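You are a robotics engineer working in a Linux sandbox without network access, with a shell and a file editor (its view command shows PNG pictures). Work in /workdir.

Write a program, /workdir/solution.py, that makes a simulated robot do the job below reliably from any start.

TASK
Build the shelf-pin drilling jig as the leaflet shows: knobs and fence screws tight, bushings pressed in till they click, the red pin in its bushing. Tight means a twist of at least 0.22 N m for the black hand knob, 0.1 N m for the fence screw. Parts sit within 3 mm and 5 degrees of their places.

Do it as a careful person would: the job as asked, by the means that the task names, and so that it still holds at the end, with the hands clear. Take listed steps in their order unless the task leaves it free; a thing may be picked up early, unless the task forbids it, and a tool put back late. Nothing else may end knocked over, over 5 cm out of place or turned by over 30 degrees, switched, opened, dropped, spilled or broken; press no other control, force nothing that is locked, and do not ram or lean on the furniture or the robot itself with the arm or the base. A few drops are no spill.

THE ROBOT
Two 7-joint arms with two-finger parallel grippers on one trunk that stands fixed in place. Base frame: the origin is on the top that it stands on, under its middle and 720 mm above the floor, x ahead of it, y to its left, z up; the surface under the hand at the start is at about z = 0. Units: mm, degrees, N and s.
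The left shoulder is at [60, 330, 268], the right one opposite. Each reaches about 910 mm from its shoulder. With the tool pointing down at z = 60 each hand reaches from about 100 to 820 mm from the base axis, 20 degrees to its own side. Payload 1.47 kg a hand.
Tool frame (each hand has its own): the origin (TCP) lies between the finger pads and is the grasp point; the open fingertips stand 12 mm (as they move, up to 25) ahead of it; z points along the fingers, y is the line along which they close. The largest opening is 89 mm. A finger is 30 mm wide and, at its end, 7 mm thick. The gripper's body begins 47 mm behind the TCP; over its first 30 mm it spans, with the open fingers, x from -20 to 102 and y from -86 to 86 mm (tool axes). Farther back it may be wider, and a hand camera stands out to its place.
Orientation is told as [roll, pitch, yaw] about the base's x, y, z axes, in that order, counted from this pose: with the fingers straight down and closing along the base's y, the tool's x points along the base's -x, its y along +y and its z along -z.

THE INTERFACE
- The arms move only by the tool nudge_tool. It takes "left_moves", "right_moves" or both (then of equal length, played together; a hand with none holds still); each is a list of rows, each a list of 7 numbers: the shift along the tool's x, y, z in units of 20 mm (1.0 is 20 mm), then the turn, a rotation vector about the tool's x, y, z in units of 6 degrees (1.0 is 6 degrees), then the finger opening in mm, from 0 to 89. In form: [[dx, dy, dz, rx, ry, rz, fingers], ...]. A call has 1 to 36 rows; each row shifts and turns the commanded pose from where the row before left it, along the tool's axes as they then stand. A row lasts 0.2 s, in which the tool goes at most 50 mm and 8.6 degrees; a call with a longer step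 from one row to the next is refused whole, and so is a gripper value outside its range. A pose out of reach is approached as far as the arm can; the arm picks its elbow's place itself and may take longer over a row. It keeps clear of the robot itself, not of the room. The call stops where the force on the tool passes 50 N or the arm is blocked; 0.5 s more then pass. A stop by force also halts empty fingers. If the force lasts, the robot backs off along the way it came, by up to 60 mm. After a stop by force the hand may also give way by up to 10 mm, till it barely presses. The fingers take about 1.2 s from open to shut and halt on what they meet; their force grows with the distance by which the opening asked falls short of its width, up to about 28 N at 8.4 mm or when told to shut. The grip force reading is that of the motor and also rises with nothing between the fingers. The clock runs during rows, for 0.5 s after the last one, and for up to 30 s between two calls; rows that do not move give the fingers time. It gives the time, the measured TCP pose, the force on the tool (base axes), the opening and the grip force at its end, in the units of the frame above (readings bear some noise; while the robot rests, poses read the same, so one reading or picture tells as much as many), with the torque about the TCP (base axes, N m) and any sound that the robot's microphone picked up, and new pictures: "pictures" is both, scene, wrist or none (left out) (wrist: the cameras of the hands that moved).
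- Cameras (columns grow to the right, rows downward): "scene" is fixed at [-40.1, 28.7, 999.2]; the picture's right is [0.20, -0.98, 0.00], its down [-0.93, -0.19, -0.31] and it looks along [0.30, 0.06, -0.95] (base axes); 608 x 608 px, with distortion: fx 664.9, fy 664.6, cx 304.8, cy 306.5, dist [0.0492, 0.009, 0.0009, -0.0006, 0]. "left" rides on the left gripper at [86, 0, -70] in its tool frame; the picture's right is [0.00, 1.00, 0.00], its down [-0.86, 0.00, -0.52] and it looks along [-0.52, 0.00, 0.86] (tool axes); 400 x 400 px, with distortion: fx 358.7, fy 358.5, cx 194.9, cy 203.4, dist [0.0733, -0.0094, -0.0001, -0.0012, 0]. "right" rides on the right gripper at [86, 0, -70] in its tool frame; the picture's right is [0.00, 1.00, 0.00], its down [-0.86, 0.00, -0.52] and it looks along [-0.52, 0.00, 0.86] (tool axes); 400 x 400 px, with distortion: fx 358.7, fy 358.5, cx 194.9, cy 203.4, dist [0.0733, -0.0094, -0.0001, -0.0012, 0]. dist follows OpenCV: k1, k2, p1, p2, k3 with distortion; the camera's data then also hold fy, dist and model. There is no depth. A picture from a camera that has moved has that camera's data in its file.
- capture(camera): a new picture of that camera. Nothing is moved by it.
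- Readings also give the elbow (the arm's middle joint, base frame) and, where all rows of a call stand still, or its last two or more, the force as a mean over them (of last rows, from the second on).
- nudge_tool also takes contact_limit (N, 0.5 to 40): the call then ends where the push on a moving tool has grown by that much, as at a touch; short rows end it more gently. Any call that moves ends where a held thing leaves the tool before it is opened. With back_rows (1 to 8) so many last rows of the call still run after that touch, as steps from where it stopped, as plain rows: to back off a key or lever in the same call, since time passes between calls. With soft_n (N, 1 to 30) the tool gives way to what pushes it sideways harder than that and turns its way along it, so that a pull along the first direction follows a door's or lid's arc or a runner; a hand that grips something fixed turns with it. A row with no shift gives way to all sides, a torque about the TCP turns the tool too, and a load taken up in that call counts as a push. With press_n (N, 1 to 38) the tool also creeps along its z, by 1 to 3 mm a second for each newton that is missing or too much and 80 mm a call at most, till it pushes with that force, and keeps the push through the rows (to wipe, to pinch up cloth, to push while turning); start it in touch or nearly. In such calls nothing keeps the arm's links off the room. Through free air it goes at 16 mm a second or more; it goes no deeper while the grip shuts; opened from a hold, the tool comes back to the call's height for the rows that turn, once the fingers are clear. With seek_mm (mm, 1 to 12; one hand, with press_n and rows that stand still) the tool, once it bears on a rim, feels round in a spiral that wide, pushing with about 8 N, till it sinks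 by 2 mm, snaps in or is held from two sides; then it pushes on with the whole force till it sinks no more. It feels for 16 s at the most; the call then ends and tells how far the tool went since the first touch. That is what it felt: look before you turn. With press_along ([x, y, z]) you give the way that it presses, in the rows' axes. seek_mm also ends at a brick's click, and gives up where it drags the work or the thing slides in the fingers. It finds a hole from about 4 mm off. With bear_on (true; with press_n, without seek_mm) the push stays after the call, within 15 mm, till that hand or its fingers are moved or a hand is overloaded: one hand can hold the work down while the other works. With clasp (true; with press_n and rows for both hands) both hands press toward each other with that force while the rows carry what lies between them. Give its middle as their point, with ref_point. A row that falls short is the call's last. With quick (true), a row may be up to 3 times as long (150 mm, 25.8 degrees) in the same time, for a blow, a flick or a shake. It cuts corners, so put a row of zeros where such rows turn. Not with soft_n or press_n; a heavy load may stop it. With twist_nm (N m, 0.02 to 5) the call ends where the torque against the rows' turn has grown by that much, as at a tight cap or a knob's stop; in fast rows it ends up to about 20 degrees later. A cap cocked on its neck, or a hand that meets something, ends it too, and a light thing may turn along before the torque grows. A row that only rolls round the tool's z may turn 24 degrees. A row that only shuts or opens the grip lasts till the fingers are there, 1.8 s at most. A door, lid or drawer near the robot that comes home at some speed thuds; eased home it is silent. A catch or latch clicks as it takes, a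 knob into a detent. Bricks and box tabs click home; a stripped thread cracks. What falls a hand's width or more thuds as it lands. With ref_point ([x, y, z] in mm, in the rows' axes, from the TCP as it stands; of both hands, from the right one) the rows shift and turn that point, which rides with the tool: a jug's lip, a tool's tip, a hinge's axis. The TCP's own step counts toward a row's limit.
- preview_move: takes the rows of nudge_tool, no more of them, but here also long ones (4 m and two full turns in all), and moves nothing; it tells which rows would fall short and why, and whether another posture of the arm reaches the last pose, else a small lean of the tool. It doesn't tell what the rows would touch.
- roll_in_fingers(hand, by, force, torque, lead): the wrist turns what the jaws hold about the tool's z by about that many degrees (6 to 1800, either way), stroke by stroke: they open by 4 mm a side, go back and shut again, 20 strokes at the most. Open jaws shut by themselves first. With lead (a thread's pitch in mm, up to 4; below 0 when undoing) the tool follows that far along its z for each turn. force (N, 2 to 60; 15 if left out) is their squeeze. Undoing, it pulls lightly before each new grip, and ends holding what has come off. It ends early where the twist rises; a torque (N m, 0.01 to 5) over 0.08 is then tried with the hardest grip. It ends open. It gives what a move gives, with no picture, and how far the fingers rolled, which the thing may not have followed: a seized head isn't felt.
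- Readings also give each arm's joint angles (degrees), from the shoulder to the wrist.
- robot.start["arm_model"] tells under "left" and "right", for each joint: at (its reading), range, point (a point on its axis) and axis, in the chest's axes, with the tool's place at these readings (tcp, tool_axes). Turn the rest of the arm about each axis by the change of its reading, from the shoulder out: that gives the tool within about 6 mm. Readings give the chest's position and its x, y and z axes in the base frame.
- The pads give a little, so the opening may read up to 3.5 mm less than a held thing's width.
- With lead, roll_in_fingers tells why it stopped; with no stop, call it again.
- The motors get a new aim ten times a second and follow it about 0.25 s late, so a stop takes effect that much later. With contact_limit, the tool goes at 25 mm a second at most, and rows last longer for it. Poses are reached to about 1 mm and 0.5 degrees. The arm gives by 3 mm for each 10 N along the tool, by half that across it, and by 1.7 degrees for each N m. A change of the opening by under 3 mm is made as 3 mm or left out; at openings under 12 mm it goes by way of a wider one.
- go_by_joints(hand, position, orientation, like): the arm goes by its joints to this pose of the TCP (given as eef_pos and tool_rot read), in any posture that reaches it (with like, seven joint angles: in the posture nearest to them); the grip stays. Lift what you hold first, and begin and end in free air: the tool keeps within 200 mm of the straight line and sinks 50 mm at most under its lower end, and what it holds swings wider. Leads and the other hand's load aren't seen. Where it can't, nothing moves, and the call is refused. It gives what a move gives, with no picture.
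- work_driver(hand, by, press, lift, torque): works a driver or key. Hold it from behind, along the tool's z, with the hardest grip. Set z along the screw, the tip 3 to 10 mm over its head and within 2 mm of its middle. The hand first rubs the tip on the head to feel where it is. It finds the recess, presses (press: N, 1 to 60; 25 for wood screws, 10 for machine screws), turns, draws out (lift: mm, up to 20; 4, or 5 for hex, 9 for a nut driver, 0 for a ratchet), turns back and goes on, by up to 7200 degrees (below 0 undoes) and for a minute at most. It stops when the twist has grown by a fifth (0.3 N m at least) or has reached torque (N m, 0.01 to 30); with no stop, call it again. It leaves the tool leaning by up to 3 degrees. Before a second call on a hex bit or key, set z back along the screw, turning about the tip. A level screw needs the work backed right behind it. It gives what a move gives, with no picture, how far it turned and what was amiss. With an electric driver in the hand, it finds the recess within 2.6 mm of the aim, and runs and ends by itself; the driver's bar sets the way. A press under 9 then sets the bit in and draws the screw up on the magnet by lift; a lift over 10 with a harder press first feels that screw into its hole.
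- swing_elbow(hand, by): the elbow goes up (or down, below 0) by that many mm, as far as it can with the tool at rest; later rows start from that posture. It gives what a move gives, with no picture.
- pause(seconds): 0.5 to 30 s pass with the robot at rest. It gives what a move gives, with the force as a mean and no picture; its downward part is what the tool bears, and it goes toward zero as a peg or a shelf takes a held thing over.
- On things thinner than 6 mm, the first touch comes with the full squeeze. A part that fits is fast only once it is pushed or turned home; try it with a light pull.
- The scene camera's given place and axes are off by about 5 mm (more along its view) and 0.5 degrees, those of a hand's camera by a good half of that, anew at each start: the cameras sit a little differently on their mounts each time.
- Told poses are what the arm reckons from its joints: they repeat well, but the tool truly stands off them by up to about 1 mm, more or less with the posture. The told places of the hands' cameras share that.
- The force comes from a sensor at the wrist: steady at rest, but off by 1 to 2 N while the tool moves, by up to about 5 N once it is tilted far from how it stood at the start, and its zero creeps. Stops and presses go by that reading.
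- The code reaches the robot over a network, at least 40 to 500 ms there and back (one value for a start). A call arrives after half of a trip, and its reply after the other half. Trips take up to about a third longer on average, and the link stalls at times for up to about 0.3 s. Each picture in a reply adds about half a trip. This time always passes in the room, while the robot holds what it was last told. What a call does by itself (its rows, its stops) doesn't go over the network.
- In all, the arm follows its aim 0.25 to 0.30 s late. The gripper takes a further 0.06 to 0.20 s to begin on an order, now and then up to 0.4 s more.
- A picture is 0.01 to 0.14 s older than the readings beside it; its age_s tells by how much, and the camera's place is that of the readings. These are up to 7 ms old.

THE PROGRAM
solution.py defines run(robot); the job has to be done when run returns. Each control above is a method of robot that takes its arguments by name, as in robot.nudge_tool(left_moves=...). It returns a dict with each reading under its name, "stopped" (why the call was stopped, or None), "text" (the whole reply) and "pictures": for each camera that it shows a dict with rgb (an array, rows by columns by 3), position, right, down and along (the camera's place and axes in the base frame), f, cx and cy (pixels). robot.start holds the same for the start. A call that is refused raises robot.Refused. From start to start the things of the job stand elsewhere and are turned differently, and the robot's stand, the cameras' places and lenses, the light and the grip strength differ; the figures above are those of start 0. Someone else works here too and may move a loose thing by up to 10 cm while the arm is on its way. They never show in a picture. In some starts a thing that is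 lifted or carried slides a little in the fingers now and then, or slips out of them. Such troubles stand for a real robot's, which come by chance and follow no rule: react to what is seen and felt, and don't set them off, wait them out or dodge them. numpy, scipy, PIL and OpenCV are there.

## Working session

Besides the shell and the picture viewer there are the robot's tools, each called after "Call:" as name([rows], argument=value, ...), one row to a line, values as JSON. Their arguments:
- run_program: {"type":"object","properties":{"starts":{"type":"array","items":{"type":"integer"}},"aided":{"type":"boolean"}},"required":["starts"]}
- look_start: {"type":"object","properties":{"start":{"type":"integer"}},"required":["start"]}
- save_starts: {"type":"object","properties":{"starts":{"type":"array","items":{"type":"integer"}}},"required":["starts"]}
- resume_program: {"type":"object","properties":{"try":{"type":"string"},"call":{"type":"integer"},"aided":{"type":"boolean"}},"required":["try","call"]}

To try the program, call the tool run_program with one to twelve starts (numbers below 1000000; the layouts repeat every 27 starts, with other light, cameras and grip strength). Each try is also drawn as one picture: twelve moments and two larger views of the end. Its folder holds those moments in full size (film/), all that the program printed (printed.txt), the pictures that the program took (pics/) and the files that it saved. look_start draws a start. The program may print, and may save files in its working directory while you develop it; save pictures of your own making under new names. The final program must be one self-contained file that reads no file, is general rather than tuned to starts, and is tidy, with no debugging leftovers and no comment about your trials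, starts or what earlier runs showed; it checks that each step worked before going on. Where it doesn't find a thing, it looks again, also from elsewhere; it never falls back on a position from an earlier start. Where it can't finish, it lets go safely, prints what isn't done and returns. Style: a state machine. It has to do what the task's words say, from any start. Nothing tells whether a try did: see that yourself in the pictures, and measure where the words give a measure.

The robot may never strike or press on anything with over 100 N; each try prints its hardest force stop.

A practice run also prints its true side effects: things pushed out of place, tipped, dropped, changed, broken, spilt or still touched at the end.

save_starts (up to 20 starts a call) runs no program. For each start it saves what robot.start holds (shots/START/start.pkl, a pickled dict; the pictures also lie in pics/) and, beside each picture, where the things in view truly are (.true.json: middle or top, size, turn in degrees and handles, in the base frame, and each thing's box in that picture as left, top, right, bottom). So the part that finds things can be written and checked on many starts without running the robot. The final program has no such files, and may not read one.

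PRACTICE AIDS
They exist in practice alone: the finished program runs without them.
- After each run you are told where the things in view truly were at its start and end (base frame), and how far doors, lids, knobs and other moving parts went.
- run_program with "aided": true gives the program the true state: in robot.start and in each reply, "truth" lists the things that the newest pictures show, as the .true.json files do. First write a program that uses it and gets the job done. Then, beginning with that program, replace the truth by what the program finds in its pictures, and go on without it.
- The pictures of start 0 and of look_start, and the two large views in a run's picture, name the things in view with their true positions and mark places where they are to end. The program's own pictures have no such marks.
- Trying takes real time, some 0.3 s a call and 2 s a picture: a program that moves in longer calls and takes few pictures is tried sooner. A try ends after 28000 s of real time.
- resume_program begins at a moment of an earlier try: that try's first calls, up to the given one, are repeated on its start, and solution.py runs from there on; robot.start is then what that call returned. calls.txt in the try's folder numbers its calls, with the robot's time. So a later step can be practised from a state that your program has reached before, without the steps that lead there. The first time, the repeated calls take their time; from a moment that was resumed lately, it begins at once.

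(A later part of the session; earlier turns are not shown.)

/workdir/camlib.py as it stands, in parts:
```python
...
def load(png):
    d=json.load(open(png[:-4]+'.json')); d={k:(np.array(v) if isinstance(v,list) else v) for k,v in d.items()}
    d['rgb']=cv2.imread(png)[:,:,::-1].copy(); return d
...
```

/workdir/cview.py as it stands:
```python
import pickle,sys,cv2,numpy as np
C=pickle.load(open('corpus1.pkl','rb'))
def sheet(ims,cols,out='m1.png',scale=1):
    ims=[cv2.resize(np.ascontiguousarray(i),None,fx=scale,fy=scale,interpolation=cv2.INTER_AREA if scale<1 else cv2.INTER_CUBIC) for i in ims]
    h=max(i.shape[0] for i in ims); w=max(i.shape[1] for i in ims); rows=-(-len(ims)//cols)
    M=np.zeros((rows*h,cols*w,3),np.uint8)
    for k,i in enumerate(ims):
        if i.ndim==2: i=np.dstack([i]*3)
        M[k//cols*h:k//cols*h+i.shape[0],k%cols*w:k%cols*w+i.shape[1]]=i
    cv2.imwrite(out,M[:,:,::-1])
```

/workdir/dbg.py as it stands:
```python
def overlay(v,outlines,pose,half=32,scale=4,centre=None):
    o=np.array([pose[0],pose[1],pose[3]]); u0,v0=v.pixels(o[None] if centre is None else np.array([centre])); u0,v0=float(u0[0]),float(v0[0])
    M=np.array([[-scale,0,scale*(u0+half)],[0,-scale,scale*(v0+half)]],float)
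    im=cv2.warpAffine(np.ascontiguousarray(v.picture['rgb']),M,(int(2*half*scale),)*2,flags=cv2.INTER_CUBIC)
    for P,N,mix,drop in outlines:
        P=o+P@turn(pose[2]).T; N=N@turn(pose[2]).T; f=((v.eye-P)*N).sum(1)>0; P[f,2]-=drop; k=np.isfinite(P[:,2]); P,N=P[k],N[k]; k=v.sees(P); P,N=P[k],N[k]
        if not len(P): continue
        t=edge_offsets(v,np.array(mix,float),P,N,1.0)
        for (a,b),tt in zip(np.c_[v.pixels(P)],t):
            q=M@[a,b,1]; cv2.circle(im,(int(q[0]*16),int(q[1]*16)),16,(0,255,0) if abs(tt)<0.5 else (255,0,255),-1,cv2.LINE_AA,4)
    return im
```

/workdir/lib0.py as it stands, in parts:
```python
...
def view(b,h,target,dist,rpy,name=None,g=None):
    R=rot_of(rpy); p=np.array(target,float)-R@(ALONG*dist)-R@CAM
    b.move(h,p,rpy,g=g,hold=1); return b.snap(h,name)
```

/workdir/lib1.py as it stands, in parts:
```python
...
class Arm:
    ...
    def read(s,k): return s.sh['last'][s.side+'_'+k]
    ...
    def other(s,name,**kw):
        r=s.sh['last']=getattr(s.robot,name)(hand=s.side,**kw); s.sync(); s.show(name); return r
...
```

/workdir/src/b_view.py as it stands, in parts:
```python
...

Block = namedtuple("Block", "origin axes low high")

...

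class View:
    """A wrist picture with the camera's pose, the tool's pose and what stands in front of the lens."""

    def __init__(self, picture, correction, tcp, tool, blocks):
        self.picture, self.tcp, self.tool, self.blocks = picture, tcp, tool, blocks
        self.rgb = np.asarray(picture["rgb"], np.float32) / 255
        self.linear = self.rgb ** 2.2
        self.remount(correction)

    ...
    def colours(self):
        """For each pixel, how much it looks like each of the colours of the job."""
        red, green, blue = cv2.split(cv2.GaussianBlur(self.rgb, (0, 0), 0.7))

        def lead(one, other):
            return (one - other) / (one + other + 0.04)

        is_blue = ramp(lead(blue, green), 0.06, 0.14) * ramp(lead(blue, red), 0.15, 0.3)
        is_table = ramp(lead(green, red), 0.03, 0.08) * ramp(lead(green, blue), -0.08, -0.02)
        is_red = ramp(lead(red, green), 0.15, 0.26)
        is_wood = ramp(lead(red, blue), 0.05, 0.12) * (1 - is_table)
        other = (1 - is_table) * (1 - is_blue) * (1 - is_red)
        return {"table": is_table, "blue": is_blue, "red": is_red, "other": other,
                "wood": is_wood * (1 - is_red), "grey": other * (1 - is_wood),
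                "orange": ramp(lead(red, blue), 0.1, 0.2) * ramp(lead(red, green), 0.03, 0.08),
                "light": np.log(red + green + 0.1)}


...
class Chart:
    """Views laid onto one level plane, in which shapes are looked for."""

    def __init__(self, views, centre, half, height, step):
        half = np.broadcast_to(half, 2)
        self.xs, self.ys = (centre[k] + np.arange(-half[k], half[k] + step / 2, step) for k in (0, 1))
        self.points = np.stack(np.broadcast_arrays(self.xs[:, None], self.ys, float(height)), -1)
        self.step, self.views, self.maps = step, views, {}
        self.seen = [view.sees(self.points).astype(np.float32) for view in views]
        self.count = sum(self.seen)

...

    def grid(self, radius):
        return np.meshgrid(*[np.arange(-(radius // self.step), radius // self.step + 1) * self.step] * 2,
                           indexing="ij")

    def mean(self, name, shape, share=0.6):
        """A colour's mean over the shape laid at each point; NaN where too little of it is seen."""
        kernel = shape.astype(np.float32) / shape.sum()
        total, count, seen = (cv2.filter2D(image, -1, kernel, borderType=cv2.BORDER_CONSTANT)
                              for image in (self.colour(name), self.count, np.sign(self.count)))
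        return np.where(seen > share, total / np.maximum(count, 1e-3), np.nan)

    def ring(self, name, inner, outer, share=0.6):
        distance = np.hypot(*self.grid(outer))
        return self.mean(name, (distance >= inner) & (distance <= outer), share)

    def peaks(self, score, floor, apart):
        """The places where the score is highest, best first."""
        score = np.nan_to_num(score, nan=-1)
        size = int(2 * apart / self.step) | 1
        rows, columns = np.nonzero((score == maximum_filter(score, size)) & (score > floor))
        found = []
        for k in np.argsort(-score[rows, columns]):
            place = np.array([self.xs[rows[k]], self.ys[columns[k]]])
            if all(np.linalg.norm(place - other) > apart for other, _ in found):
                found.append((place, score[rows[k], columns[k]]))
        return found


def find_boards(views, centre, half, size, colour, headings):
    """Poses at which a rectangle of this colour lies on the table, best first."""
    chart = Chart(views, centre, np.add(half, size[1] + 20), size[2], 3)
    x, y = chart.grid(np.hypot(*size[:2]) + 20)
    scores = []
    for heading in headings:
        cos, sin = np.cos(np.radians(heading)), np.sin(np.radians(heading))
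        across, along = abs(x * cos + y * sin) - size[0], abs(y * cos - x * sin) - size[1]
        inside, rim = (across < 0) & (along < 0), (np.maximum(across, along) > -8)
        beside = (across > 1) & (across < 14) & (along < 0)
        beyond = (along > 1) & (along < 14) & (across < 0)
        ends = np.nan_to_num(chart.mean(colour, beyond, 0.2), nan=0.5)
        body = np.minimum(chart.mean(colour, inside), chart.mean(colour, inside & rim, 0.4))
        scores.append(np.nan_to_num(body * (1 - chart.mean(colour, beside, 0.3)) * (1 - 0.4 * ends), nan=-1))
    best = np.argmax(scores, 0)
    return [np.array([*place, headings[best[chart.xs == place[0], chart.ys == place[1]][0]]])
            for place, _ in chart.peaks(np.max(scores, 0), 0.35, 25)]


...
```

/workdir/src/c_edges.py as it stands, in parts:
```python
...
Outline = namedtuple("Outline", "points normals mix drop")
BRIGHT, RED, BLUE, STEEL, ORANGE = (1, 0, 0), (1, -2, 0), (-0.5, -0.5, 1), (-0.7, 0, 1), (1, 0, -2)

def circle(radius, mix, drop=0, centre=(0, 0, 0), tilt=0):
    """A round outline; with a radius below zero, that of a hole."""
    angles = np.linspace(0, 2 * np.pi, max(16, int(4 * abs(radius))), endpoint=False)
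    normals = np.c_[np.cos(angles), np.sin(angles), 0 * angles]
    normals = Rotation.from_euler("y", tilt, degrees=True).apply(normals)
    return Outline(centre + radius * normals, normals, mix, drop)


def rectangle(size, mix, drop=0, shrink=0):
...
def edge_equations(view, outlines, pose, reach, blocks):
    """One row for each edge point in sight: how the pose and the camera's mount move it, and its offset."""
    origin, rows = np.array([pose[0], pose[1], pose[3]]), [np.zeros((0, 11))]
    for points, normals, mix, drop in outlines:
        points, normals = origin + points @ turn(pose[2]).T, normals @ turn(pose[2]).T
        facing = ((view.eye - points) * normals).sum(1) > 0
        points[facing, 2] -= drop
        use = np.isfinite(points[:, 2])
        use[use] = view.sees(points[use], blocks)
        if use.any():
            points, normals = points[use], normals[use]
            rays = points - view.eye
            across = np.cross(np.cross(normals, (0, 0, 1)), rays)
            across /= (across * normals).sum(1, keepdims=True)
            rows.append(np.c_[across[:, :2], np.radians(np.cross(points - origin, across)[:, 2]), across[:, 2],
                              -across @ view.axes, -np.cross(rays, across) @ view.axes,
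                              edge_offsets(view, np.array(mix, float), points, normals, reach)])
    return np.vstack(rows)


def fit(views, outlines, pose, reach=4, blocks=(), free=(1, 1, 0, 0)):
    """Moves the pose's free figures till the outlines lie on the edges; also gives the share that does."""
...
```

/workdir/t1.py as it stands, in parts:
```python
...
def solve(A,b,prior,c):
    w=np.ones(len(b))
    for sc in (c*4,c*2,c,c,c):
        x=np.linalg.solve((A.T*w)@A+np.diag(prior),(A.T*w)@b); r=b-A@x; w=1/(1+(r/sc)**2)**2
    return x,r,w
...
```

View /workdir/m1.png

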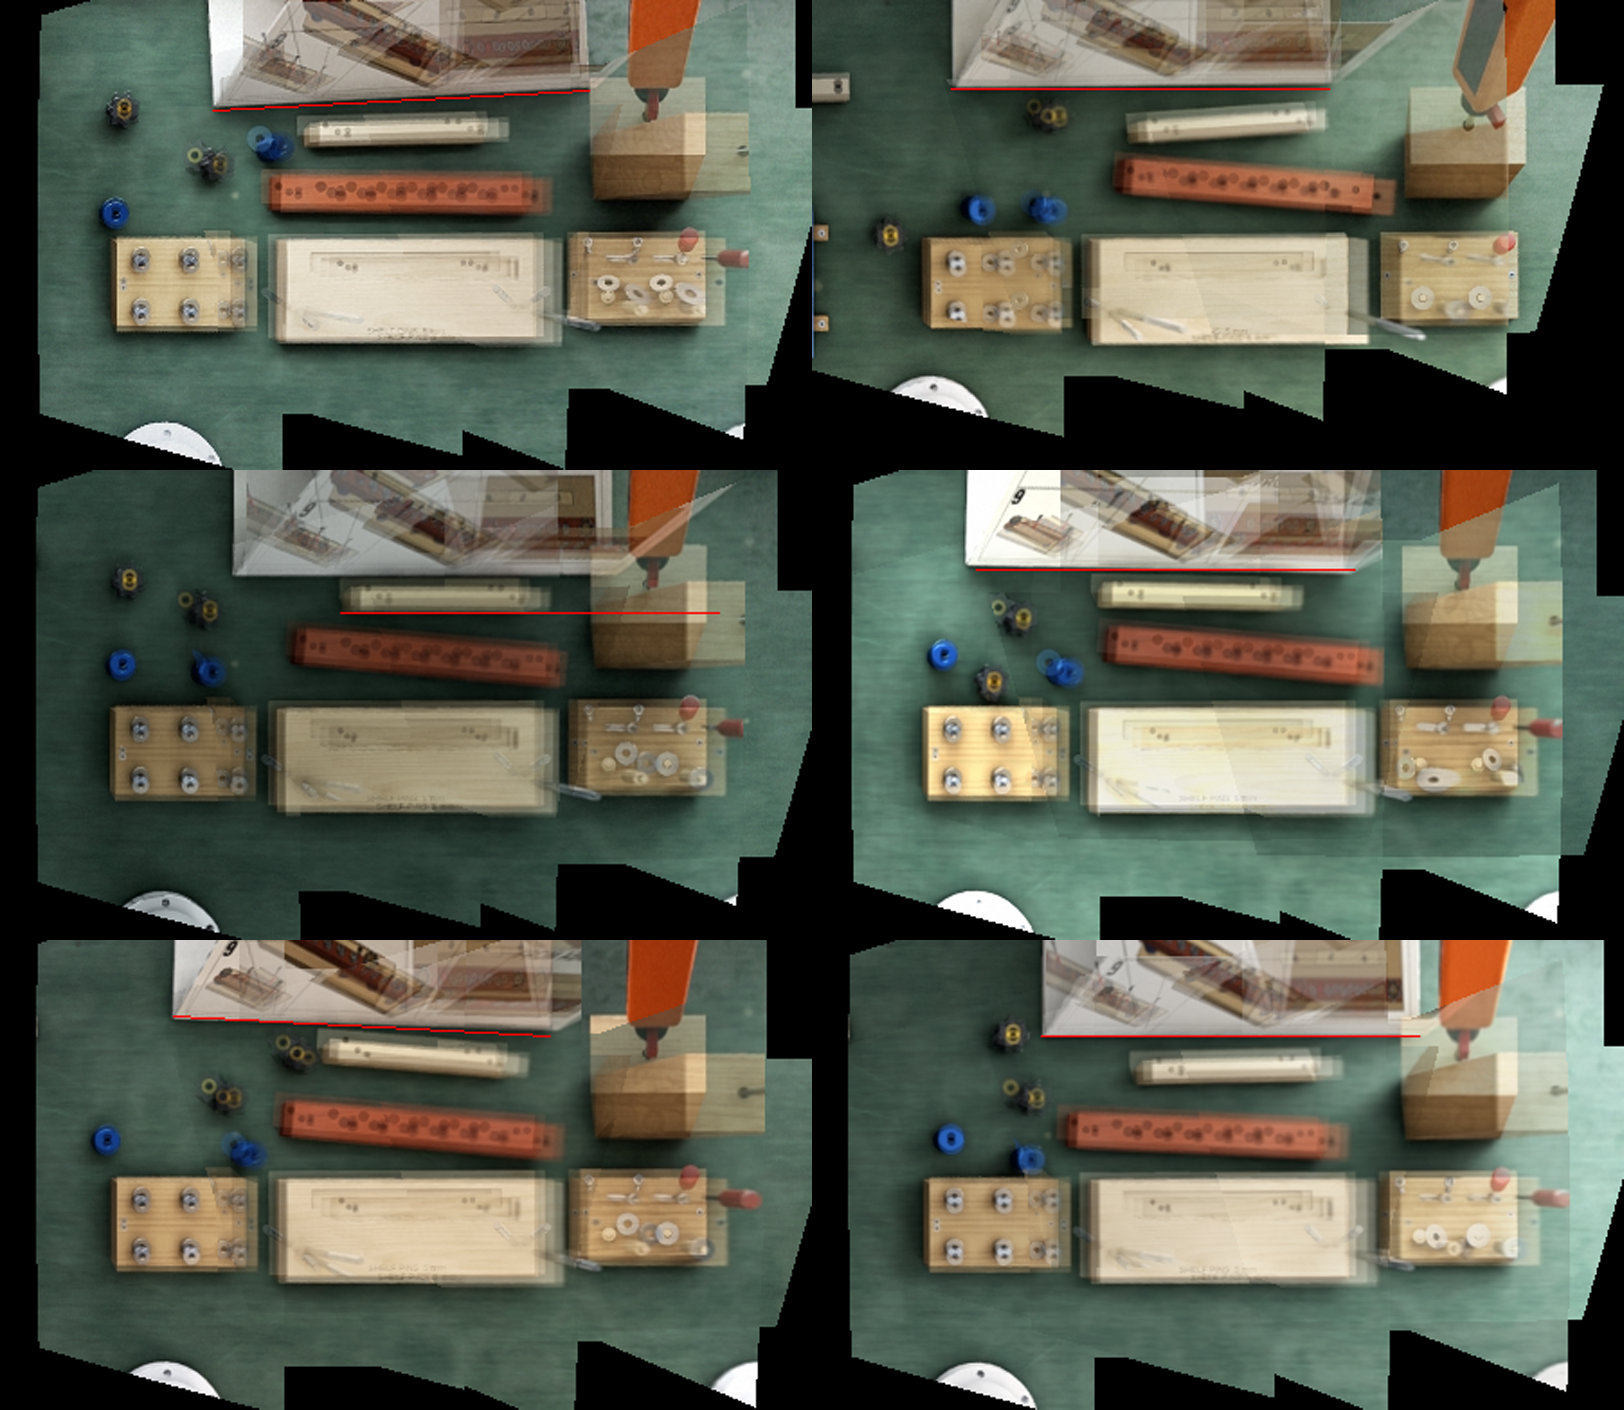

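```bash
cd /workdir && python -c "
from cview import *
import glob
ims=[np.ascontiguousarray([v for v in V if v['tag']=='over'][3]['pic']['rgb'][::-1,::-1]) for s,V in sorted(C.items())]
for f in ['runs/020_start0/pics/500_right.png']+sorted(glob.glob('runs/019_start0/pics/*right.png'))[-5:]: ims.append(cv2.imread(f)[::-1,::-1,::-1])
sheet(ims,6,scale=0.8)
"
```

```text
(no output)
```

View /workdir/m1.png

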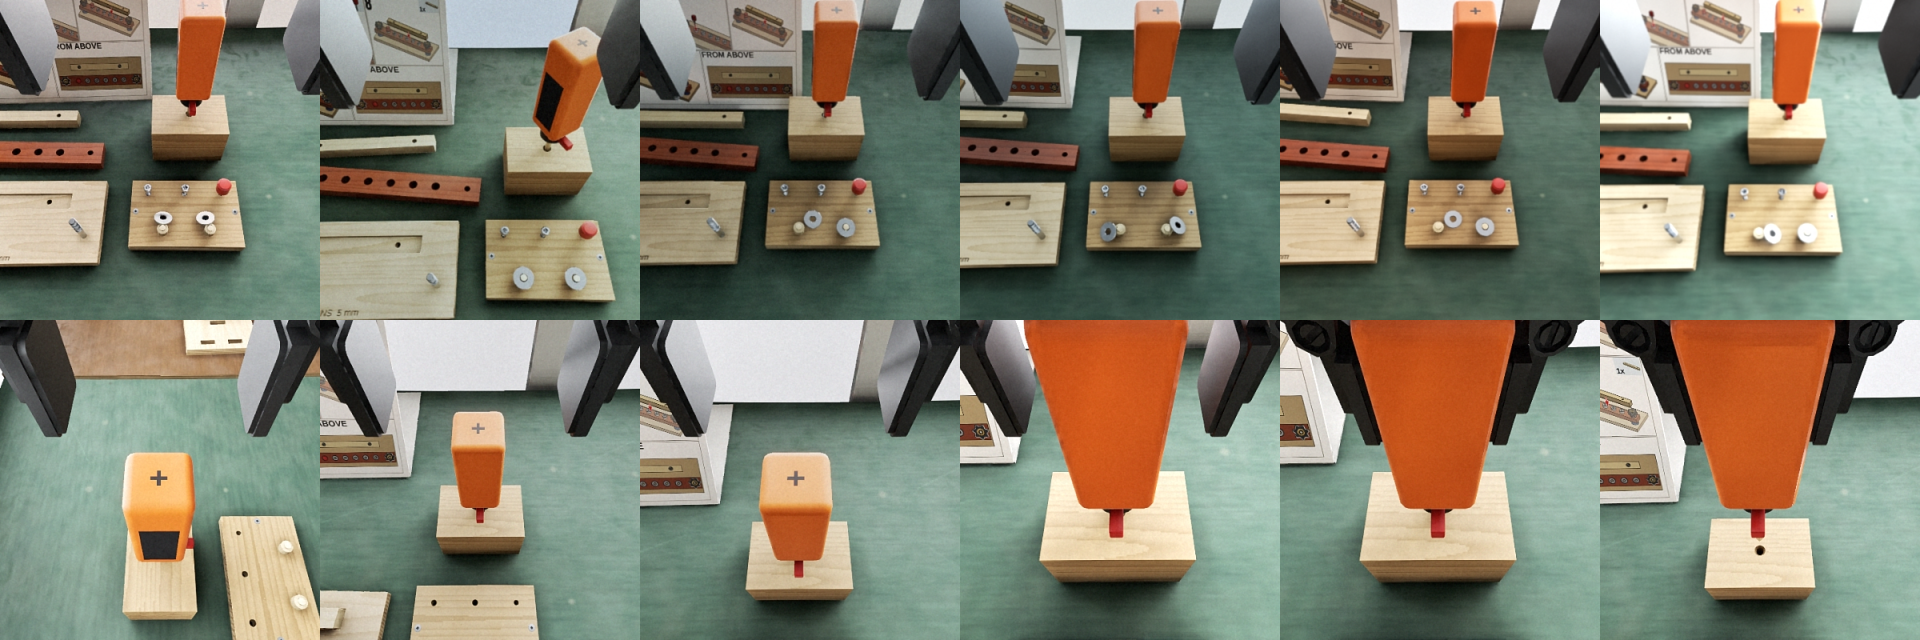

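```bash
cd /workdir && df -h . | tail -1 && cat > src/a_head.py <<'EOF'
"""Builds the shelf-pin drilling jig with two arms, their wrist cameras and their sense of touch.

Lengths are in mm, angles in degrees. A pose is (x, y, heading, height of the top). A thing's own y
runs along its length; on the jig, x points from the guide bar to the fence and y to the pin's end.
"""
from collections import namedtuple
from functools import cached_property, partial

import cv2
import numpy as np
from scipy.ndimage import gaussian_filter1d, maximum_filter
from scipy.spatial.transform import Rotation

# The measures of the kit, on the jig and on the trays.
BAR_X, FENCE_X = -23, 25
STUD_YS, SCREW_YS, BUSHING_YS = (-125, 125), (70, -70), (-80, -48, -16, 16, 48, 80)
BASE_TOP, STUD_TOP, SPACER_TOP, BAR_TOP, WASHER_TOP, KNOB_TOP = 18, 74, 38, 56, 58, 80.5
BUSHING_TOP, PIN_TOP, FENCE_TOP, LOOSE_SCREW_TOP, SCREW_TOP = 65, 82, 34, 44, 38.3
PEGS, PEG_TOP = [(-26, 30), (-26, -30)], 30
STAND_TOP, DRIVER_TOP = 70, 226
LEAFLET_HALF, LEAFLET_LENGTH, LEAFLET_LEAN = 210, 300, 26
LOBE, THREAD_PITCH, KNOB_TWIST = 360 / 7, 1.25, 0.34


class Trouble(Exception):
    """A step did not work."""


def turn(angle, axis="z"):
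    return Rotation.from_euler(axis, angle, degrees=True).as_matrix()


def spot(pose, x, y):
    """Where the point (x, y) of a thing with this pose lies."""
    return np.asarray(pose[:2], float) + turn(pose[2])[:2, :2] @ (x, y)


def apart(one, other):
    """The level distance between two places or poses."""
    return np.hypot(one[0] - other[0], one[1] - other[1])


def bearing(start, end):
    return np.degrees(np.arctan2(end[1] - start[1], end[0] - start[0]))


def wrap(angle, period):
    return (angle + period / 2) % period - period / 2


def ramp(value, low, high):
    return np.clip((value - low) / (high - low), 0, 1)


def robust_solve(matrix, values, prior, scale):
    """Least squares that ignores outliers; gives the solution and what it leaves unexplained."""
    weights = np.ones(len(values))
    for width in (4 * scale, 2 * scale, scale, scale, scale):
        weighted = matrix.T * weights
        solution = np.linalg.solve(weighted @ matrix + np.diag(prior), weighted @ values)
        rest = values - matrix @ solution
        weights = 1 / (1 + (rest / width) ** 2) ** 2
    return solution, rest


# ---------------------------------------------------------------- the space that things take up

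Block = namedtuple("Block", "origin axes low high")


def box(pose, size):
    """The block of a thing with this half width, half length and height."""
    return Block(np.array([pose[0], pose[1], pose[3]]), turn(pose[2]), -np.array(size), np.array([*size[:2], 0]))


def post(place, top, radius, height):
    """Three blocks that make up an upright cylinder."""
    return [box((*place[:2], heading, top), (0.54 * radius, 0.93 * radius, height)) for heading in (0, 60, 120)]


def lattice(low, high, step):
    """Points that fill the box between two corners."""
    lines = [np.linspace(a, b, int(abs(b - a) / step) + 2) for a, b in zip(low, high)]
    return np.stack(np.meshgrid(*lines), -1).reshape(-1, 3)


def clearance(points, blocks):
    """The least distance from the points to the blocks, below zero where they reach in."""
    least = np.inf
    for origin, axes, low, high in blocks:
        local = (points - origin) @ axes
        out = np.maximum(low - local, local - high)
        least = min(least, (np.linalg.norm(np.maximum(out, 0), axis=1) + np.minimum(out.max(1), 0)).min())
    return least
EOF
python - <<'EOF'
s=open('/workdir/src/b_view.py').read()
a=s.index('Block = namedtuple'); b=s.index('class View')
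s=s[:a]+s[b:]
s=s.replace('''"orange": ramp(lead(red, blue), 0.1, 0.2) * ramp(lead(red, green), 0.03, 0.08),''','''"orange": ramp(lead(red, blue), 0.35, 0.48) * ramp(lead(red, green), 0.1, 0.18),''')
a=s.index('def find_boards')
s=s[:a]+'''def find_board(size, colour, views, centre, half, top):
    """Poses at which a rectangle of this colour lies by itself, best first."""
    chart = Chart(views, centre, np.add(half, size[1] + 20), top, 3)
    headings, scores = np.arange(-45, 46, 3), []
    for heading in headings:
        across, along = (abs(ruler) - extent for ruler, extent in zip(chart.grid(np.hypot(*size[:2]) + 20, heading), size))
        inside, rim = (across < 0) & (along < 0), (np.maximum(across, along) > -8)
        beside = chart.mean(colour, (across > 1) & (across < 14) & (along < 0), 0.3)
        beyond = np.nan_to_num(chart.mean(colour, (along > 1) & (along < 14) & (across < 0), 0.2), nan=0.5)
        body = np.minimum(chart.mean(colour, inside), chart.mean(colour, inside & rim, 0.4))
        scores.append(body * (1 - beside) * (1 - 0.4 * beyond))
    return chart.peaks(scores, 0.35, 25, half, headings)[:5]


def find_round(score, views, centre, half, top):
    """Poses at which the top of a round thing shows, best first."""
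    chart = Chart(views, centre, np.add(half, 35), top, 1)
    return chart.peaks([score(chart)], 0.4, 12, half)[:12]


def find_column(views, centre, half, top):
    """Poses at which the driver's orange body stands upright."""
    charts = [Chart(views, centre, np.add(half, 35), top - depth, 3) for depth in (25, 55, 85, 115)]
    score = np.mean([chart.ring("orange", 0, 20) for chart in charts], 0)
    return [np.array([*pose[:2], heading, top]) for pose in charts[0].peaks([score], 0.5, 40, half)[:2]
            for heading in (-30, -15, 0, 15, 30)]


def find_leaflet(views, centre, half):
    """The block of the leaflet, which leans back from the line where it meets the table."""
    chart = Chart(views, centre, np.add(half, (90, LEAFLET_HALF + 40)), 0, 4)
    headings, scores = np.arange(-30, 31, 3), []
    for heading in headings:
        back, along = chart.grid(LEAFLET_HALF + 40, heading)
        beyond = abs(along) - LEAFLET_HALF
        paper = np.min([chart.mean("other", (back > 0) & (back < 60) & (abs(along - middle) < 70), 0.3)
                        for middle in (-140, 0, 140)], 0)
        before = chart.mean("table", (back < 0) & (back > -10) & (beyond < 0), 0.4)
        beside = chart.mean("table", (back > 0) & (back < 20) & (beyond > 0) & (beyond < 30), 0.2)
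        scores.append(paper ** 2 * before * (1 + np.nan_to_num(beside, nan=0.5)) / 2)
    return [Block(np.array([x, y, 0]), turn(heading) @ turn(LEAFLET_LEAN, "y"),
                  np.array([0, -LEAFLET_HALF - 8, -40]), np.array([80, LEAFLET_HALF + 8, LEAFLET_LENGTH]))
            for x, y, heading, _ in chart.peaks(scores, 0.2, 40, half, headings)[:1]]


def spacer_score(chart):
    hole = ramp(chart.ring("light", 6, 12) - chart.ring("light", 0, 3), 0.0, 0.3)
    return chart.ring("blue", 6, 13) * (1 - chart.ring("blue", 22, 30, 0.3)) * (0.5 + 0.5 * hole)


def washer_score(chart):
    return chart.ring("grey", 6, 10) * (1 - chart.ring("grey", 14, 18, 0.3))


def knob_score(chart):
    brass = chart.ring("light", 4.5, 7)
    star = ramp(brass - chart.ring("light", 9, 13), 0.2, 0.7)
    bore = ramp(brass - chart.ring("light", 0, 3), 0.1, 0.5)
    return star * bore * chart.ring("grey", 9, 13) * ramp(chart.ring("table", 20, 30, 0.3), 0.1, 0.3)


def bushing_score(chart):
    bore = ramp(chart.ring("light", 4.5, 8) - chart.ring("light", 0, 2.5), 0.05, 0.4)
    return chart.ring("grey", 4, 8) * (1 - chart.ring("grey", 11, 14, 0.3)) * bore


def pin_score(chart):
    return chart.ring("red", 5, 8.5) * (1 - chart.ring("red", 10.5, 13, 0.3)) * 1.3


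def screw_score(chart):
    return chart.ring("grey", 0, 5) * (1 - chart.ring("grey", 6.5, 9, 0.3))
'''
a=s.index('    def grid('); b=s.index('    def mean(')
s=s[:a]+'''    def grid(self, radius, heading=0):
        """The x and y, in axes of this heading, of the cells round a point."""
        ruler = np.arange(-(radius // self.step), radius // self.step + 1) * self.step
        return np.einsum("ji,jkl->ikl", turn(heading)[:2, :2], np.meshgrid(ruler, ruler, indexing="ij"))

'''+s[b:]
a=s.index('    def peaks('); b=s.index('def find_board')
s=s[:a]+'''    def peaks(self, scores, floor, spacing, half, headings=(0,)):
        """The poses near the middle at which the scores, one for each heading, are highest; best first."""
        scores = np.nan_to_num(scores, nan=-1)
        score, middle = scores.max(0), (self.xs.mean(), self.ys.mean())
        rows, columns = np.nonzero((score == maximum_filter(score, int(2 * spacing / self.step) | 1)) & (score > floor))
        found = []
        for row, column in sorted(zip(rows, columns), key=lambda cell: -score[cell]):
            x, y, top = self.points[row, column]
            if np.all(np.abs(np.subtract((x, y), middle)) <= half) and all(apart((x, y), o) > spacing for o in found):
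                found.append(np.array([x, y, headings[scores[:, row, column].argmax()], top]))
        return found


'''+s[b:]
s=s.replace('''    def __init__(self, views, centre, half, height, step):''','''    def __init__(self, views, centre, half, height, step):''')
open('/workdir/src/b_view.py','w').write(s)
s=open('/workdir/src/c_edges.py').read()
s=s.replace('''    origin, rows = np.array([pose[0], pose[1], pose[3]]), [np.zeros((0, 11))]
''','''    origin, rows = np.array([pose[0], pose[1], pose[3]]), [np.zeros((0, 11))]
    coarse = max(1, np.linalg.norm(view.eye - origin) / 220)
''').replace("points, normals, reach)])\n    return np.vstack(rows)","points, normals, reach * coarse)])\n    return np.vstack(rows) / coarse")
s=s.replace("BRIGHT, RED, BLUE, STEEL, ORANGE = (1, 0, 0), (1, -2, 0), (-0.5, -0.5, 1), (-0.7, 0, 1), (1, 0, -2)","BRIGHT, RED, BLUE, STEEL, ORANGE = (1, 0, 0), (1, -1.7, 0), (-0.5, -0.5, 1), (-0.7, 0, 1), (1, 0, -2)\nHIDDEN = np.nan")
open('/workdir/src/c_edges.py','w').write(s)
EOF
cat > src/d_kinds.py <<'EOF'


# ---------------------------------------------------------------- the things of the job

# size: half width, half length and height. tops: the heights at which its top may be met.
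# bite: how far below its top the fingertips take it.
Kind = namedtuple("Kind", "name size outlines search tops bite")


def board(name, size, colour, outlines, bite=0):
    return Kind(name, size, outlines, partial(find_board, size, colour), (size[2],), bite)


def disc(name, radius, height, score, outlines, tops, bite):
    return Kind(name, (radius, radius, height), outlines, partial(find_round, score), tops, bite)


def holes(radius, ys, x=0, depth=0):
    return [circle(-radius, BRIGHT, centre=(x, y, -depth)) for y in ys]


BASE = board("base", (55, 146, BASE_TOP), "filled",
             [rectangle((55, 146), BRIGHT, shrink=0.4), *holes(3.5, SCREW_YS, FENCE_X, 4)])
BAR = board("guide bar", (18, 143, 18), "red",
            [rectangle((18, 143), RED, 18, 0.1), *holes(6.2, BUSHING_YS), *holes(4.4, STUD_YS)], 14)
FENCE = board("fence", (10, 100, 20), "other", [rectangle((10, 100), BRIGHT, shrink=0.3), *holes(3.3, SCREW_YS)], 12)
BUSHING_TRAY = board("bushing tray", (45, 72.5, 24), "other", [rectangle((45, 72.5), BRIGHT, shrink=0.3)])
PARTS_TRAY = board("parts tray", (45, 72.5, 18), "other", [rectangle((45, 72.5), BRIGHT, shrink=0.3)])
SPACER = disc("spacer", 14, 20, spacer_score, [circle(13.7, BLUE, HIDDEN), circle(-4.6, BLUE)], (20,), 14)
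WASHER = disc("washer", 12, 2, washer_score, [circle(11.7, STEEL, 0.3)], (20, PEG_TOP, 2), 5)
LEANING_WASHER = WASHER._replace(name="leaning washer", outlines=[circle(11.7, STEEL, 0.3, tilt=29)], tops=(25.4,))
KNOB = disc("knob", 17, 22.5, knob_score, [circle(7.6, BRIGHT), circle(-4.4, BRIGHT)], (22.5,), 13.5)
BUSHING = disc("bushing", 9, 25, bushing_score, [circle(8.6, STEEL, HIDDEN)], (33,), 6.5)
PIN = disc("pin", 9, 47, pin_score, [circle(9, RED, 13.5, (0, 0, -1.5))], (49,), 13)
SCREW = disc("screw", 5.4, 34, screw_score, [circle(5.3, STEEL, HIDDEN, (0, 0, -0.5))], (38,), 7)
DRIVER = Kind("driver", (21, 21, 220), [rectangle((20, 20), ORANGE, HIDDEN)], find_column, (DRIVER_TOP,), 49.5)


class Thing:
    """A thing of some kind at some pose; share tells how well the pictures bear it out."""

    def __init__(self, kind, pose, share=1.0):
        self.kind, self.pose, self.share = kind, np.array(pose, float), share

    @property
    def is_round(self):
        return self.kind.search.func is find_round if isinstance(self.kind.search, partial) else False

    @property
    def blocks(self):
        size = self.kind.size
        return post(self.pose, self.pose[3], size[0], size[2]) if self.is_round else [box(self.pose, size)]

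    def measured(self, views, reach=4, blocks=()):
        free = (1, 1, not self.is_round, 0)
        return Thing(self.kind, *fit(views, self.kind.outlines, self.pose, reach, blocks, free))


def find(kind, views, centre, half, pegs=(), least=0.5):
    """The things of this kind that the views show round this place, best first."""
    guesses = [Thing(kind, pose) for top in kind.tops for pose in kind.search(views, centre, half, top)]
    things = [guess.measured(views, 5) for guess in guesses]
    if kind is WASHER:
        things += [leaning_washer(views, guess.pose, peg) for guess in guesses for peg in pegs
                   if 8 < apart(guess.pose, peg) < 24]
    found = []
    for thing in sorted(things, key=lambda thing: -thing.share):
        if thing.share > least and all(apart(thing.pose, other.pose) > 1.7 * kind.size[0] for other in found):
            found.append(thing)
    return found


def leaning_washer(views, pose, peg):
    """A washer with its high edge on this peg."""
    for reach in (5, 2):
        washer = Thing(LEANING_WASHER, (*pose[:2], bearing(peg, pose), *LEANING_WASHER.tops)).measured(views, reach)
        pose = washer.pose
    return washer
EOF
python - <<'EOF'
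s=open('/workdir/src/b_view.py').read()
s=s.replace('''return {"table": is_table, "blue"''','''return {"table": is_table, "filled": 1 - is_table, "blue"''')
open('/workdir/src/b_view.py','w').write(s)
EOF
cat > t11.py <<'EOF'
from cview import *
import time,json
for f in 'a_head b_view c_edges d_kinds'.split(): exec(open(f'src/{f}.py').read())
exec(open('dbg.py').read())
np.set_printoptions(suppress=True,linewidth=250,precision=1)
CAL=pickle.load(open('cal1.pkl','rb'))
def tipof(w): return float(np.interp(w,[28,36,45,60,75,89],[25.2,24.6,23.5,21.2,17.5,12.3]))
def mk(s,v0,cal=True):
    w=v0['width']/2; t=tipof(v0['width']); m=3 if cal else 7
    bl=[Block(v0['pos'],v0['rot'],(-15-m,lo,-60),(15+m,hi,t+m)) for lo,hi in((w-m,w+45),(-w-45,-w+m))]
    return View(v0['pic'],CAL[s,v0['side']][0] if cal else np.zeros(6),v0['pos'],v0['rot'],bl)
def show(name,T): print('   ',name,*['(%.0f %.0f %.0f z%.0f %s%.2f)'%(*t.pose,'L' if t.kind is LEANING_WASHER else '',t.share) for t in T])
if __name__=='__main__':
  for s,V in sorted(C.items()):
    t0=time.time(); O=[v for v in V if v['tag']=='over']; print('START',s)
    raw=[mk(s,O[2],False)]
    B=find(BASE,raw,(330,80),(150,200),least=0.2); show('base',B); show('bar',find(BAR,raw,(330,80),(150,200),least=0.2))
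    b=B[0].pose[:2]
    ov=[mk(s,v) for v in O]
    L=find_leaflet(ov,b+[250,0],(100,150)); print('    leaflet',L[0].origin)
    D=find_column(ov[3:],b+[130,-260],(150,150),226); print('    driver',D[::5])
    for v in ov: v.blocks+=L
    for k,vs,c,h in((BAR,ov[4:],(130,0),(150,150)),(FENCE,ov[4:],(130,0),(150,150)),(BUSHING_TRAY,ov[:2],(60,300),(150,150)),(PARTS_TRAY,ov[3:4],(60,-300),(150,150)),(SPACER,ov[:2],(130,260),(200,220)),(KNOB,ov[:2],(130,260),(200,220)),(BUSHING,ov[:2],(60,260),(200,220)),(PIN,ov[3:4],(20,-260),(150,150)),(SCREW,ov[3:4],(20,-260),(150,150)),(WASHER,ov[3:4],(20,-260),(150,150))):
        show(k.name,find(k,vs,b+c,h,[b+[10,-255]+p for p in PEGS],0.3))
    print('   %.1f s'%(time.time()-t0))
EOF
python t11.py
```

```text
/dev/vda        252G  1.9G   80G   3% /
START 3
    base (272 62 0 z18 0.99) (274 -120 1 z18 0.53) (412 73 -1 z18 0.46) (471 230 7 z18 0.31)
    bar (376 71 -1 z18 0.75)
    leaflet [480.5  65.6   0. ]
    driver [array([ 406.5, -200.4,  -30. ,  226. ])]
    guide bar (372 70 -0 z18 0.80)
    fence (312 105 0 z20 0.70) (313 16 0 z20 0.67) (424 75 1 z20 0.42) (423 127 1 z20 0.39)
    bushing tray (279 315 0 z24 0.71)
    parts tray (278 -195 -0 z18 0.62) (409 -219 2 z18 0.44)
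    spacer (354 388 0 z20 0.84) (424 213 -0 z20 0.67)
    knob (462 380 -0 z23 0.99) (405 279 -0 z23 0.98)
    bushing (254 366 -0 z33 1.00) (306 365 0 z33 0.94) (306 265 0 z33 0.91) (254 316 -0 z33 0.91) (306 315 0 z33 0.91) (254 265 -0 z33 0.83) (445 388 0 z33 0.32)
    pin (304 -244 -0 z49 0.97) (359 -69 0 z49 0.33)
    screw (304 -195 0 z38 1.00) (304 -145 -0 z38 0.90) (266 -224 -0 z38 0.80) (265 -169 -0 z38 0.64) (269 -255 0 z38 0.64) (269 -131 -0 z38 0.45)
    washer (268 -220 16 z25 L1.00) (268 -165 -10 z25 L0.96)
   7.4 s
START 4
    base (221 9 0 z18 0.72) (221 149 -0 z18 0.47) (355 -20 3 z18 0.33)
    bar (332 -24 -5 z18 0.96)
    leaflet [444.9  92.6   0. ]
    driver [array([ 354.9, -259.4,  -30. ,  226. ])]
    guide bar (333 -20 -5 z18 0.85)
    fence (398 9 4 z20 1.00) (266 56 0 z20 0.71) (332 -118 -5 z20 0.49) (336 -67 -5 z20 0.43) (446 -91 2 z20 0.37)
    bushing tray (232 266 -0 z24 0.54)
    parts tray (231 -244 0 z18 0.53) (358 -275 0 z18 0.41)
    spacer (310 284 -0 z20 0.89) (310 208 -0 z20 0.84)
    knob (283 380 0 z22 1.00) (408 205 -0 z22 1.00)
    bushing (206 217 0 z33 1.00) (205 317 0 z33 1.00) (258 217 0 z33 1.00) (206 267 0 z33 0.97) (257 267 0 z33 0.92) (257 317 0 z33 0.88) (409 228 -0 z33 0.46)
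    pin (257 -293 0 z49 1.00) (289 -153 0 z49 0.36)
    screw (256 -194 0 z38 0.91) (256 -244 0 z38 0.82) (224 -177 -0 z38 0.45)
    washer (207 -215 0 z20 1.00) (207 -276 -0 z20 1.00)
   6.6 s
START 5
    base (274 -72 1 z18 0.39) (272 59 -0 z18 0.38) (274 231 -1 z18 0.29) (403 41 -0 z18 0.26)
    bar (383 41 -5 z18 0.63)
    leaflet [473.5  44.2   0. ]
    driver [array([ 407.5, -201.8,  -30. ,  226. ])]
    guide bar (381 44 -5 z18 0.84)
    fence (315 15 0 z20 0.64) (430 30 0 z20 0.47)
    bushing tray (476 73 -0 z24 0.65) (281 140 -0 z24 0.44) (281 316 -0 z24 0.37)
    parts tray
    spacer (365 286 -0 z20 1.00) (373 381 -0 z20 0.87)
    knob (461 374 -0 z23 1.00) (429 290 -0 z23 0.99)
    bushing (255 267 -0 z33 1.00) (255 367 0 z33 1.00) (255 317 -0 z33 0.97) (307 367 0 z33 0.97) (307 317 0 z33 0.88) (307 267 0 z33 0.83)
    pin (306 -246 0 z49 1.00) (421 -207 0 z49 0.31)
    screw (306 -196 0 z38 1.00) (272 -256 0 z38 0.55) (269 -187 -0 z38 0.40)
    washer (269 -184 0 z20 1.00) (258 -227 -0 z20 1.00)
   6.4 s
START 9
    base (271 63 -0 z18 0.77) (272 203 -1 z18 0.41)
    bar (384 46 -5 z18 0.78)
    leaflet [475.  122.5   0. ]
    driver [array([ 408. , -202.5,  -30. ,  226. ])]
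    guide bar (384 44 -5 z18 0.83) (373 -84 -5 z18 0.45)
    fence (315 105 0 z20 0.72) (316 15 -0 z20 0.66) (394 86 -5 z20 0.45) (441 94 -6 z20 0.45) (433 62 -1 z20 0.36)
    bushing tray (280 316 -0 z24 0.66)
    parts tray (281 -195 -0 z18 0.69) (412 -219 5 z18 0.37)
    spacer (383 371 -0 z20 0.90) (365 239 -0 z20 0.78)
    knob (355 319 -0 z22 1.00) (421 289 -0 z22 1.00)
    bushing (255 316 0 z33 0.94) (255 266 0 z33 0.89) (307 266 0 z33 0.89) (307 316 0 z33 0.83) (307 366 0 z33 0.77) (255 365 -0 z33 0.64)
    pin (306 -245 0 z49 0.94) (362 -97 0 z49 0.36) (341 -95 -0 z49 0.33)
    screw (306 -195 0 z38 1.00) (306 -145 -0 z38 0.90) (256 -150 0 z38 0.80) (263 -236 -0 z38 0.73) (252 -63 0 z38 0.70) (272 -255 0 z38 0.64) (272 -132 -0 z38 0.55) (249 -240 -0 z38 0.45) (241 -147 0 z38 0.36)
    washer (261 -240 -70 z25 L1.00) (253 -150 99 z25 L0.98)
   6.6 s
START 14
    base (267 59 0 z18 0.56) (267 -112 -0 z18 0.51) (409 50 -5 z18 0.38) (400 -47 -5 z18 0.28)
    bar (372 59 -5 z18 0.52)
    leaflet [490.8 107.4   0. ]
    driver [array([ 406.8, -202.6,  -30. ,  226. ])]
    guide bar (379 57 -5 z18 0.93)
    fence (316 14 0 z20 0.66) (316 120 0 z20 0.64) (442 54 -4 z20 0.38) (447 102 -5 z20 0.33)
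    bushing tray (279 315 -0 z24 0.69)
    parts tray (281 -196 -0 z18 0.64) (453 -196 0 z18 0.45)
    spacer (368 397 -0 z20 0.95) (353 242 -0 z20 0.90)
    knob (412 265 -0 z23 1.00) (457 188 -0 z23 1.00)
    bushing (306 265 0 z33 1.00) (307 315 -0 z33 1.00) (255 315 -0 z33 0.97) (255 365 -0 z33 0.94) (307 365 0 z33 0.94) (255 265 -0 z33 0.91)
    pin (307 -246 -0 z49 1.00) (339 -84 -0 z49 0.42) (421 -206 0 z49 0.33) (357 -81 -0 z49 0.33) (358 -241 0 z49 0.31) (361 -161 -0 z49 0.31)
    screw (306 -146 -0 z38 1.00) (306 -196 0 z38 1.00) (259 -56 -0 z38 0.60) (257 -230 -0 z38 0.60) (272 -256 0 z38 0.55)
    washer (259 -228 -0 z20 1.00) (269 -186 0 z20 1.00)
   7.0 s
START 21
    base (272 60 0 z18 0.72) (273 -115 1 z18 0.50) (409 81 -3 z18 0.38) (403 -31 -3 z18 0.21)
    bar (373 87 -3 z18 0.59) (377 182 -2 z18 0.40)
    leaflet [484.1  44.3   0. ]
    driver [array([ 406.1, -201.7,  -30. ,  226. ])]
    guide bar (372 87 -3 z18 0.89)
    fence (314 105 0 z20 0.66) (314 15 0 z20 0.66) (428 52 1 z20 0.44)
    bushing tray (279 314 0 z24 0.36)
    parts tray (279 -195 -0 z18 0.61) (410 -218 4 z18 0.31)
    spacer (347 279 -0 z20 0.99) (368 364 -0 z20 0.94)
    knob (478 300 -0 z22 1.00) (411 274 -0 z22 1.00)
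    bushing (254 314 -0 z33 1.00) (254 364 0 z33 1.00) (306 315 0 z33 1.00) (306 364 0 z33 1.00) (254 264 0 z33 0.94) (306 265 0 z33 0.94) (400 293 0 z33 0.34) (464 316 0 z33 0.31)
    pin (305 -244 -0 z49 0.89) (437 -207 0 z49 0.56) (355 -58 0 z49 0.42)
    screw (304 -145 -0 z38 1.00) (252 -165 -0 z38 0.82) (305 -195 0 z38 0.80) (270 -132 -0 z38 0.64)
    washer (253 -225 -0 z30 1.00) (254 -182 -98 z25 L0.85) (229 -70 0 z2 0.30)
   6.7 s
```

```bash
cd /workdir && python - <<'EOF'
s=open('/workdir/src/b_view.py').read()
s=s.replace("scores.append(body * (1 - beside) * (1 - 0.4 * beyond))\n    return chart.peaks(scores, 0.35, 25, half, headings)[:5]","scores.append(body * (1 - beside) ** 2 * (1 - 0.4 * beyond))\n    return chart.peaks(scores, 0.25, 25, half, headings)[:5]")
s=s.replace('''all(apart((x, y), o) > spacing for o in found):
                found.append(np.array([x, y, headings[scores[:, row, column].argmax()], top]))''','''all(apart((x, y), o) > spacing for o, _ in found):
                found.append(((x, y, headings[scores[:, row, column].argmax()], top), min(1, score[row, column])))''')
s=s.replace('''"""The poses near the middle at which the scores, one for each heading, are highest; best first."""''','''"""The poses near the middle at which the scores, one for each heading, peak, and those scores."""''')
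s=s.replace('''    return [np.array([*pose[:2], heading, top]) for pose in charts[0].peaks([score], 0.5, 40, half)[:2]
''','''    return [((*pose[:2], heading, top), value) for pose, value in charts[0].peaks([score], 0.5, 40, half)[:2]
''')
s=s.replace("for x, y, heading, _ in chart.peaks(scores, 0.2","for (x, y, heading, _), _ in chart.peaks(scores, 0.2")
open('/workdir/src/b_view.py','w').write(s)
s=open('/workdir/src/d_kinds.py').read()
s=s.replace("rectangle((10, 100), BRIGHT, shrink=0.3)","rectangle((10, 100), BRIGHT, HIDDEN, 0.3)").replace("rectangle((45, 72.5), BRIGHT, shrink=0.3)","rectangle((45, 72.5), BRIGHT, HIDDEN, 0.3)")
a=s.index('class Thing'); 
s=s[:a]+'''class Thing:
    """A thing of some kind at some pose. Its colours fit by `score`, and this `share` of its edges shows."""

    def __init__(self, kind, pose, score=1.0, share=1.0):
        self.kind, self.pose, self.score, self.share = kind, np.array(pose, float), score, share

    @property
    def is_round(self):
        return self.kind.size[0] == self.kind.size[1] and self.kind is not DRIVER

    @property
    def blocks(self):
        size = self.kind.size
        return post(self.pose, self.pose[3], size[0], size[2]) if self.is_round else [box(self.pose, size)]

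    def measured(self, views, reach=4, blocks=()):
        pose, share = fit(views, self.kind.outlines, self.pose, reach, blocks, (1, 1, not self.is_round, 0))
        return Thing(self.kind, pose, self.score, share)


def find(kind, views, centre, half, pegs=(), least=0.5):
    """The things of this kind that the views show round this place, best first."""
    guesses = [Thing(kind, *guess) for top in kind.tops for guess in kind.search(views, centre, half, top)]
    things = [guess.measured(views, 5) for guess in guesses]
    if kind is WASHER:
        things += [leaning_washer(views, guess, peg) for guess in guesses for peg in pegs
                   if 8 < apart(guess.pose, peg) < 24]
    found = []
    for thing in sorted(things, key=lambda thing: -thing.share * thing.score):
        if thing.share > least and all(apart(thing.pose, other.pose) > 1.7 * kind.size[0] for other in found):
            found.append(thing)
    return found


def leaning_washer(views, washer, peg):
    """The washer, taken to lean with its high edge on this peg."""
    for reach in (5, 2):
        pose = (*washer.pose[:2], bearing(peg, washer.pose), *LEANING_WASHER.tops)
        washer = Thing(LEANING_WASHER, pose, washer.score).measured(views, reach)
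    return washer
'''
open('/workdir/src/d_kinds.py','w').write(s)
s=open('/workdir/t11.py').read()
s=s.replace("%s%.2f)'%(*t.pose,'L' if t.kind is LEANING_WASHER else '',t.share) for t in T]","%s%.2f*%.2f)'%(*t.pose,'L' if t.kind is LEANING_WASHER else '',t.share,t.score) for t in T[:4]]").replace("(SPACER,ov[:2],(130,260),(200,220)),(KNOB,ov[:2],(130,260),(200,220)),(BUSHING,ov[:2],(60,260),(200,220)),(PIN,ov[3:4],(20,-260),(150,150)),","").replace(",(WASHER,ov[3:4],(20,-260),(150,150))","").replace("    D=find_column(ov[3:],b+[130,-260],(150,150),226); print('    driver',D[::5])\n","").replace("; print('    leaflet',L[0].origin)","")
open('/workdir/t11.py','w').write(s)
EOF
python t11.py
```

```text
START 3
    base (272 62 0 z18 0.99*0.97) (274 -120 1 z18 0.53*0.47) (483 122 3 z18 0.37*0.35) (399 34 2 z18 0.34*0.35)
    bar (376 71 -1 z18 0.75*0.96)
    guide bar (372 70 -0 z18 0.80*0.59)
    fence (379 112 -1 z20 0.61*0.29) (379 27 -0 z20 0.61*0.25)
    bushing tray (279 314 -0 z24 0.80*0.65)
    parts tray (280 -195 0 z18 0.89*0.45) (466 -121 -37 z18 0.31*0.26)
    screw (304 -195 0 z38 1.00*0.86) (304 -145 -0 z38 0.90*0.83) (266 -224 -0 z38 0.80*0.54) (265 -169 -0 z38 0.64*0.61)
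   5.4 s
START 4
    base (221 9 0 z18 0.72*0.66) (221 174 -0 z18 0.38*0.37) (355 -20 3 z18 0.33*0.41)
    bar (332 -24 -5 z18 0.96*0.74)
    guide bar (333 -20 -5 z18 0.85*0.56)
    fence (398 9 4 z20 1.00*0.29) (338 -46 -5 z20 0.66*0.34) (393 121 -8 z20 0.36*0.27)
    bushing tray (230 265 0 z24 1.00*0.38) (233 167 3 z24 0.33*0.26)
    parts tray (232 -244 0 z18 1.00*0.73)
    screw (256 -194 0 z38 0.91*0.92) (256 -244 0 z38 0.82*0.91) (224 -177 -0 z38 0.45*0.52)
   5.3 s
START 5
    base (272 59 -0 z18 0.38*0.57) (273 -83 1 z18 0.40*0.39) (273 200 -1 z18 0.37*0.37) (403 41 -0 z18 0.26*0.39)
    bar (383 41 -5 z18 0.63*0.79)
    guide bar (381 44 -5 z18 0.83*0.54)
    fence
    bushing tray (280 316 -0 z24 0.79*0.55)
    parts tray (282 -196 0 z18 0.85*0.50)
    screw (306 -196 0 z38 1.00*0.85) (306 -146 -0 z38 1.00*0.83) (261 -56 -0 z38 0.50*0.73) (269 -187 -0 z38 0.50*0.56)
   5.5 s
START 9
    base (271 63 -0 z18 0.77*0.63) (272 -78 1 z18 0.45*0.38) (272 246 -1 z18 0.34*0.41) (404 141 -1 z18 0.30*0.34)
    bar (384 46 -5 z18 0.78*0.82)
    guide bar (384 44 -5 z18 0.83*0.45) (376 -52 -5 z18 0.49*0.33) (373 -84 -5 z18 0.45*0.33)
    fence (386 -12 -5 z20 0.53*0.28)
    bushing tray (280 315 -0 z24 0.76*0.51)
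    parts tray (282 -195 0 z18 0.88*0.62)
    screw (306 -195 0 z38 1.00*0.82) (306 -145 -0 z38 0.90*0.81) (252 -63 0 z38 0.70*0.65) (272 -255 0 z38 0.64*0.63)
   5.7 s
START 14
    base (267 59 0 z18 0.56*0.82) (267 -112 -0 z18 0.51*0.48) (409 50 -5 z18 0.38*0.53) (400 -47 -5 z18 0.28*0.36)
    bar (372 59 -5 z18 0.52*0.88)
    guide bar (379 57 -5 z18 0.93*0.51)
    fence
    bushing tray (279 314 -0 z24 0.76*0.51)
    parts tray (282 -196 0 z18 0.93*0.44) (446 -196 0 z18 0.47*0.28)
    screw (306 -146 -0 z38 1.00*0.86) (306 -196 0 z38 1.00*0.84) (259 -56 -0 z38 0.60*0.73) (257 -230 -0 z38 0.60*0.50)
   5.3 s
START 21
    base (272 60 0 z18 0.72*0.94) (273 -115 1 z18 0.50*0.47) (407 41 -3 z18 0.32*0.40)
    bar (373 87 -3 z18 0.59*0.82) (377 182 -2 z18 0.40*0.54)
    guide bar (372 87 -3 z18 0.89*0.58)
    fence (377 44 -3 z20 0.59*0.29)
    bushing tray (278 313 0 z24 0.76*0.53)
    parts tray (281 -195 0 z18 0.95*0.45) (473 -128 -46 z18 0.41*0.32)
    screw (304 -145 -0 z38 1.00*0.88) (305 -195 0 z38 0.80*0.87) (252 -165 -0 z38 0.82*0.69) (270 -132 -0 z38 0.64*0.49)
   5.6 s
```

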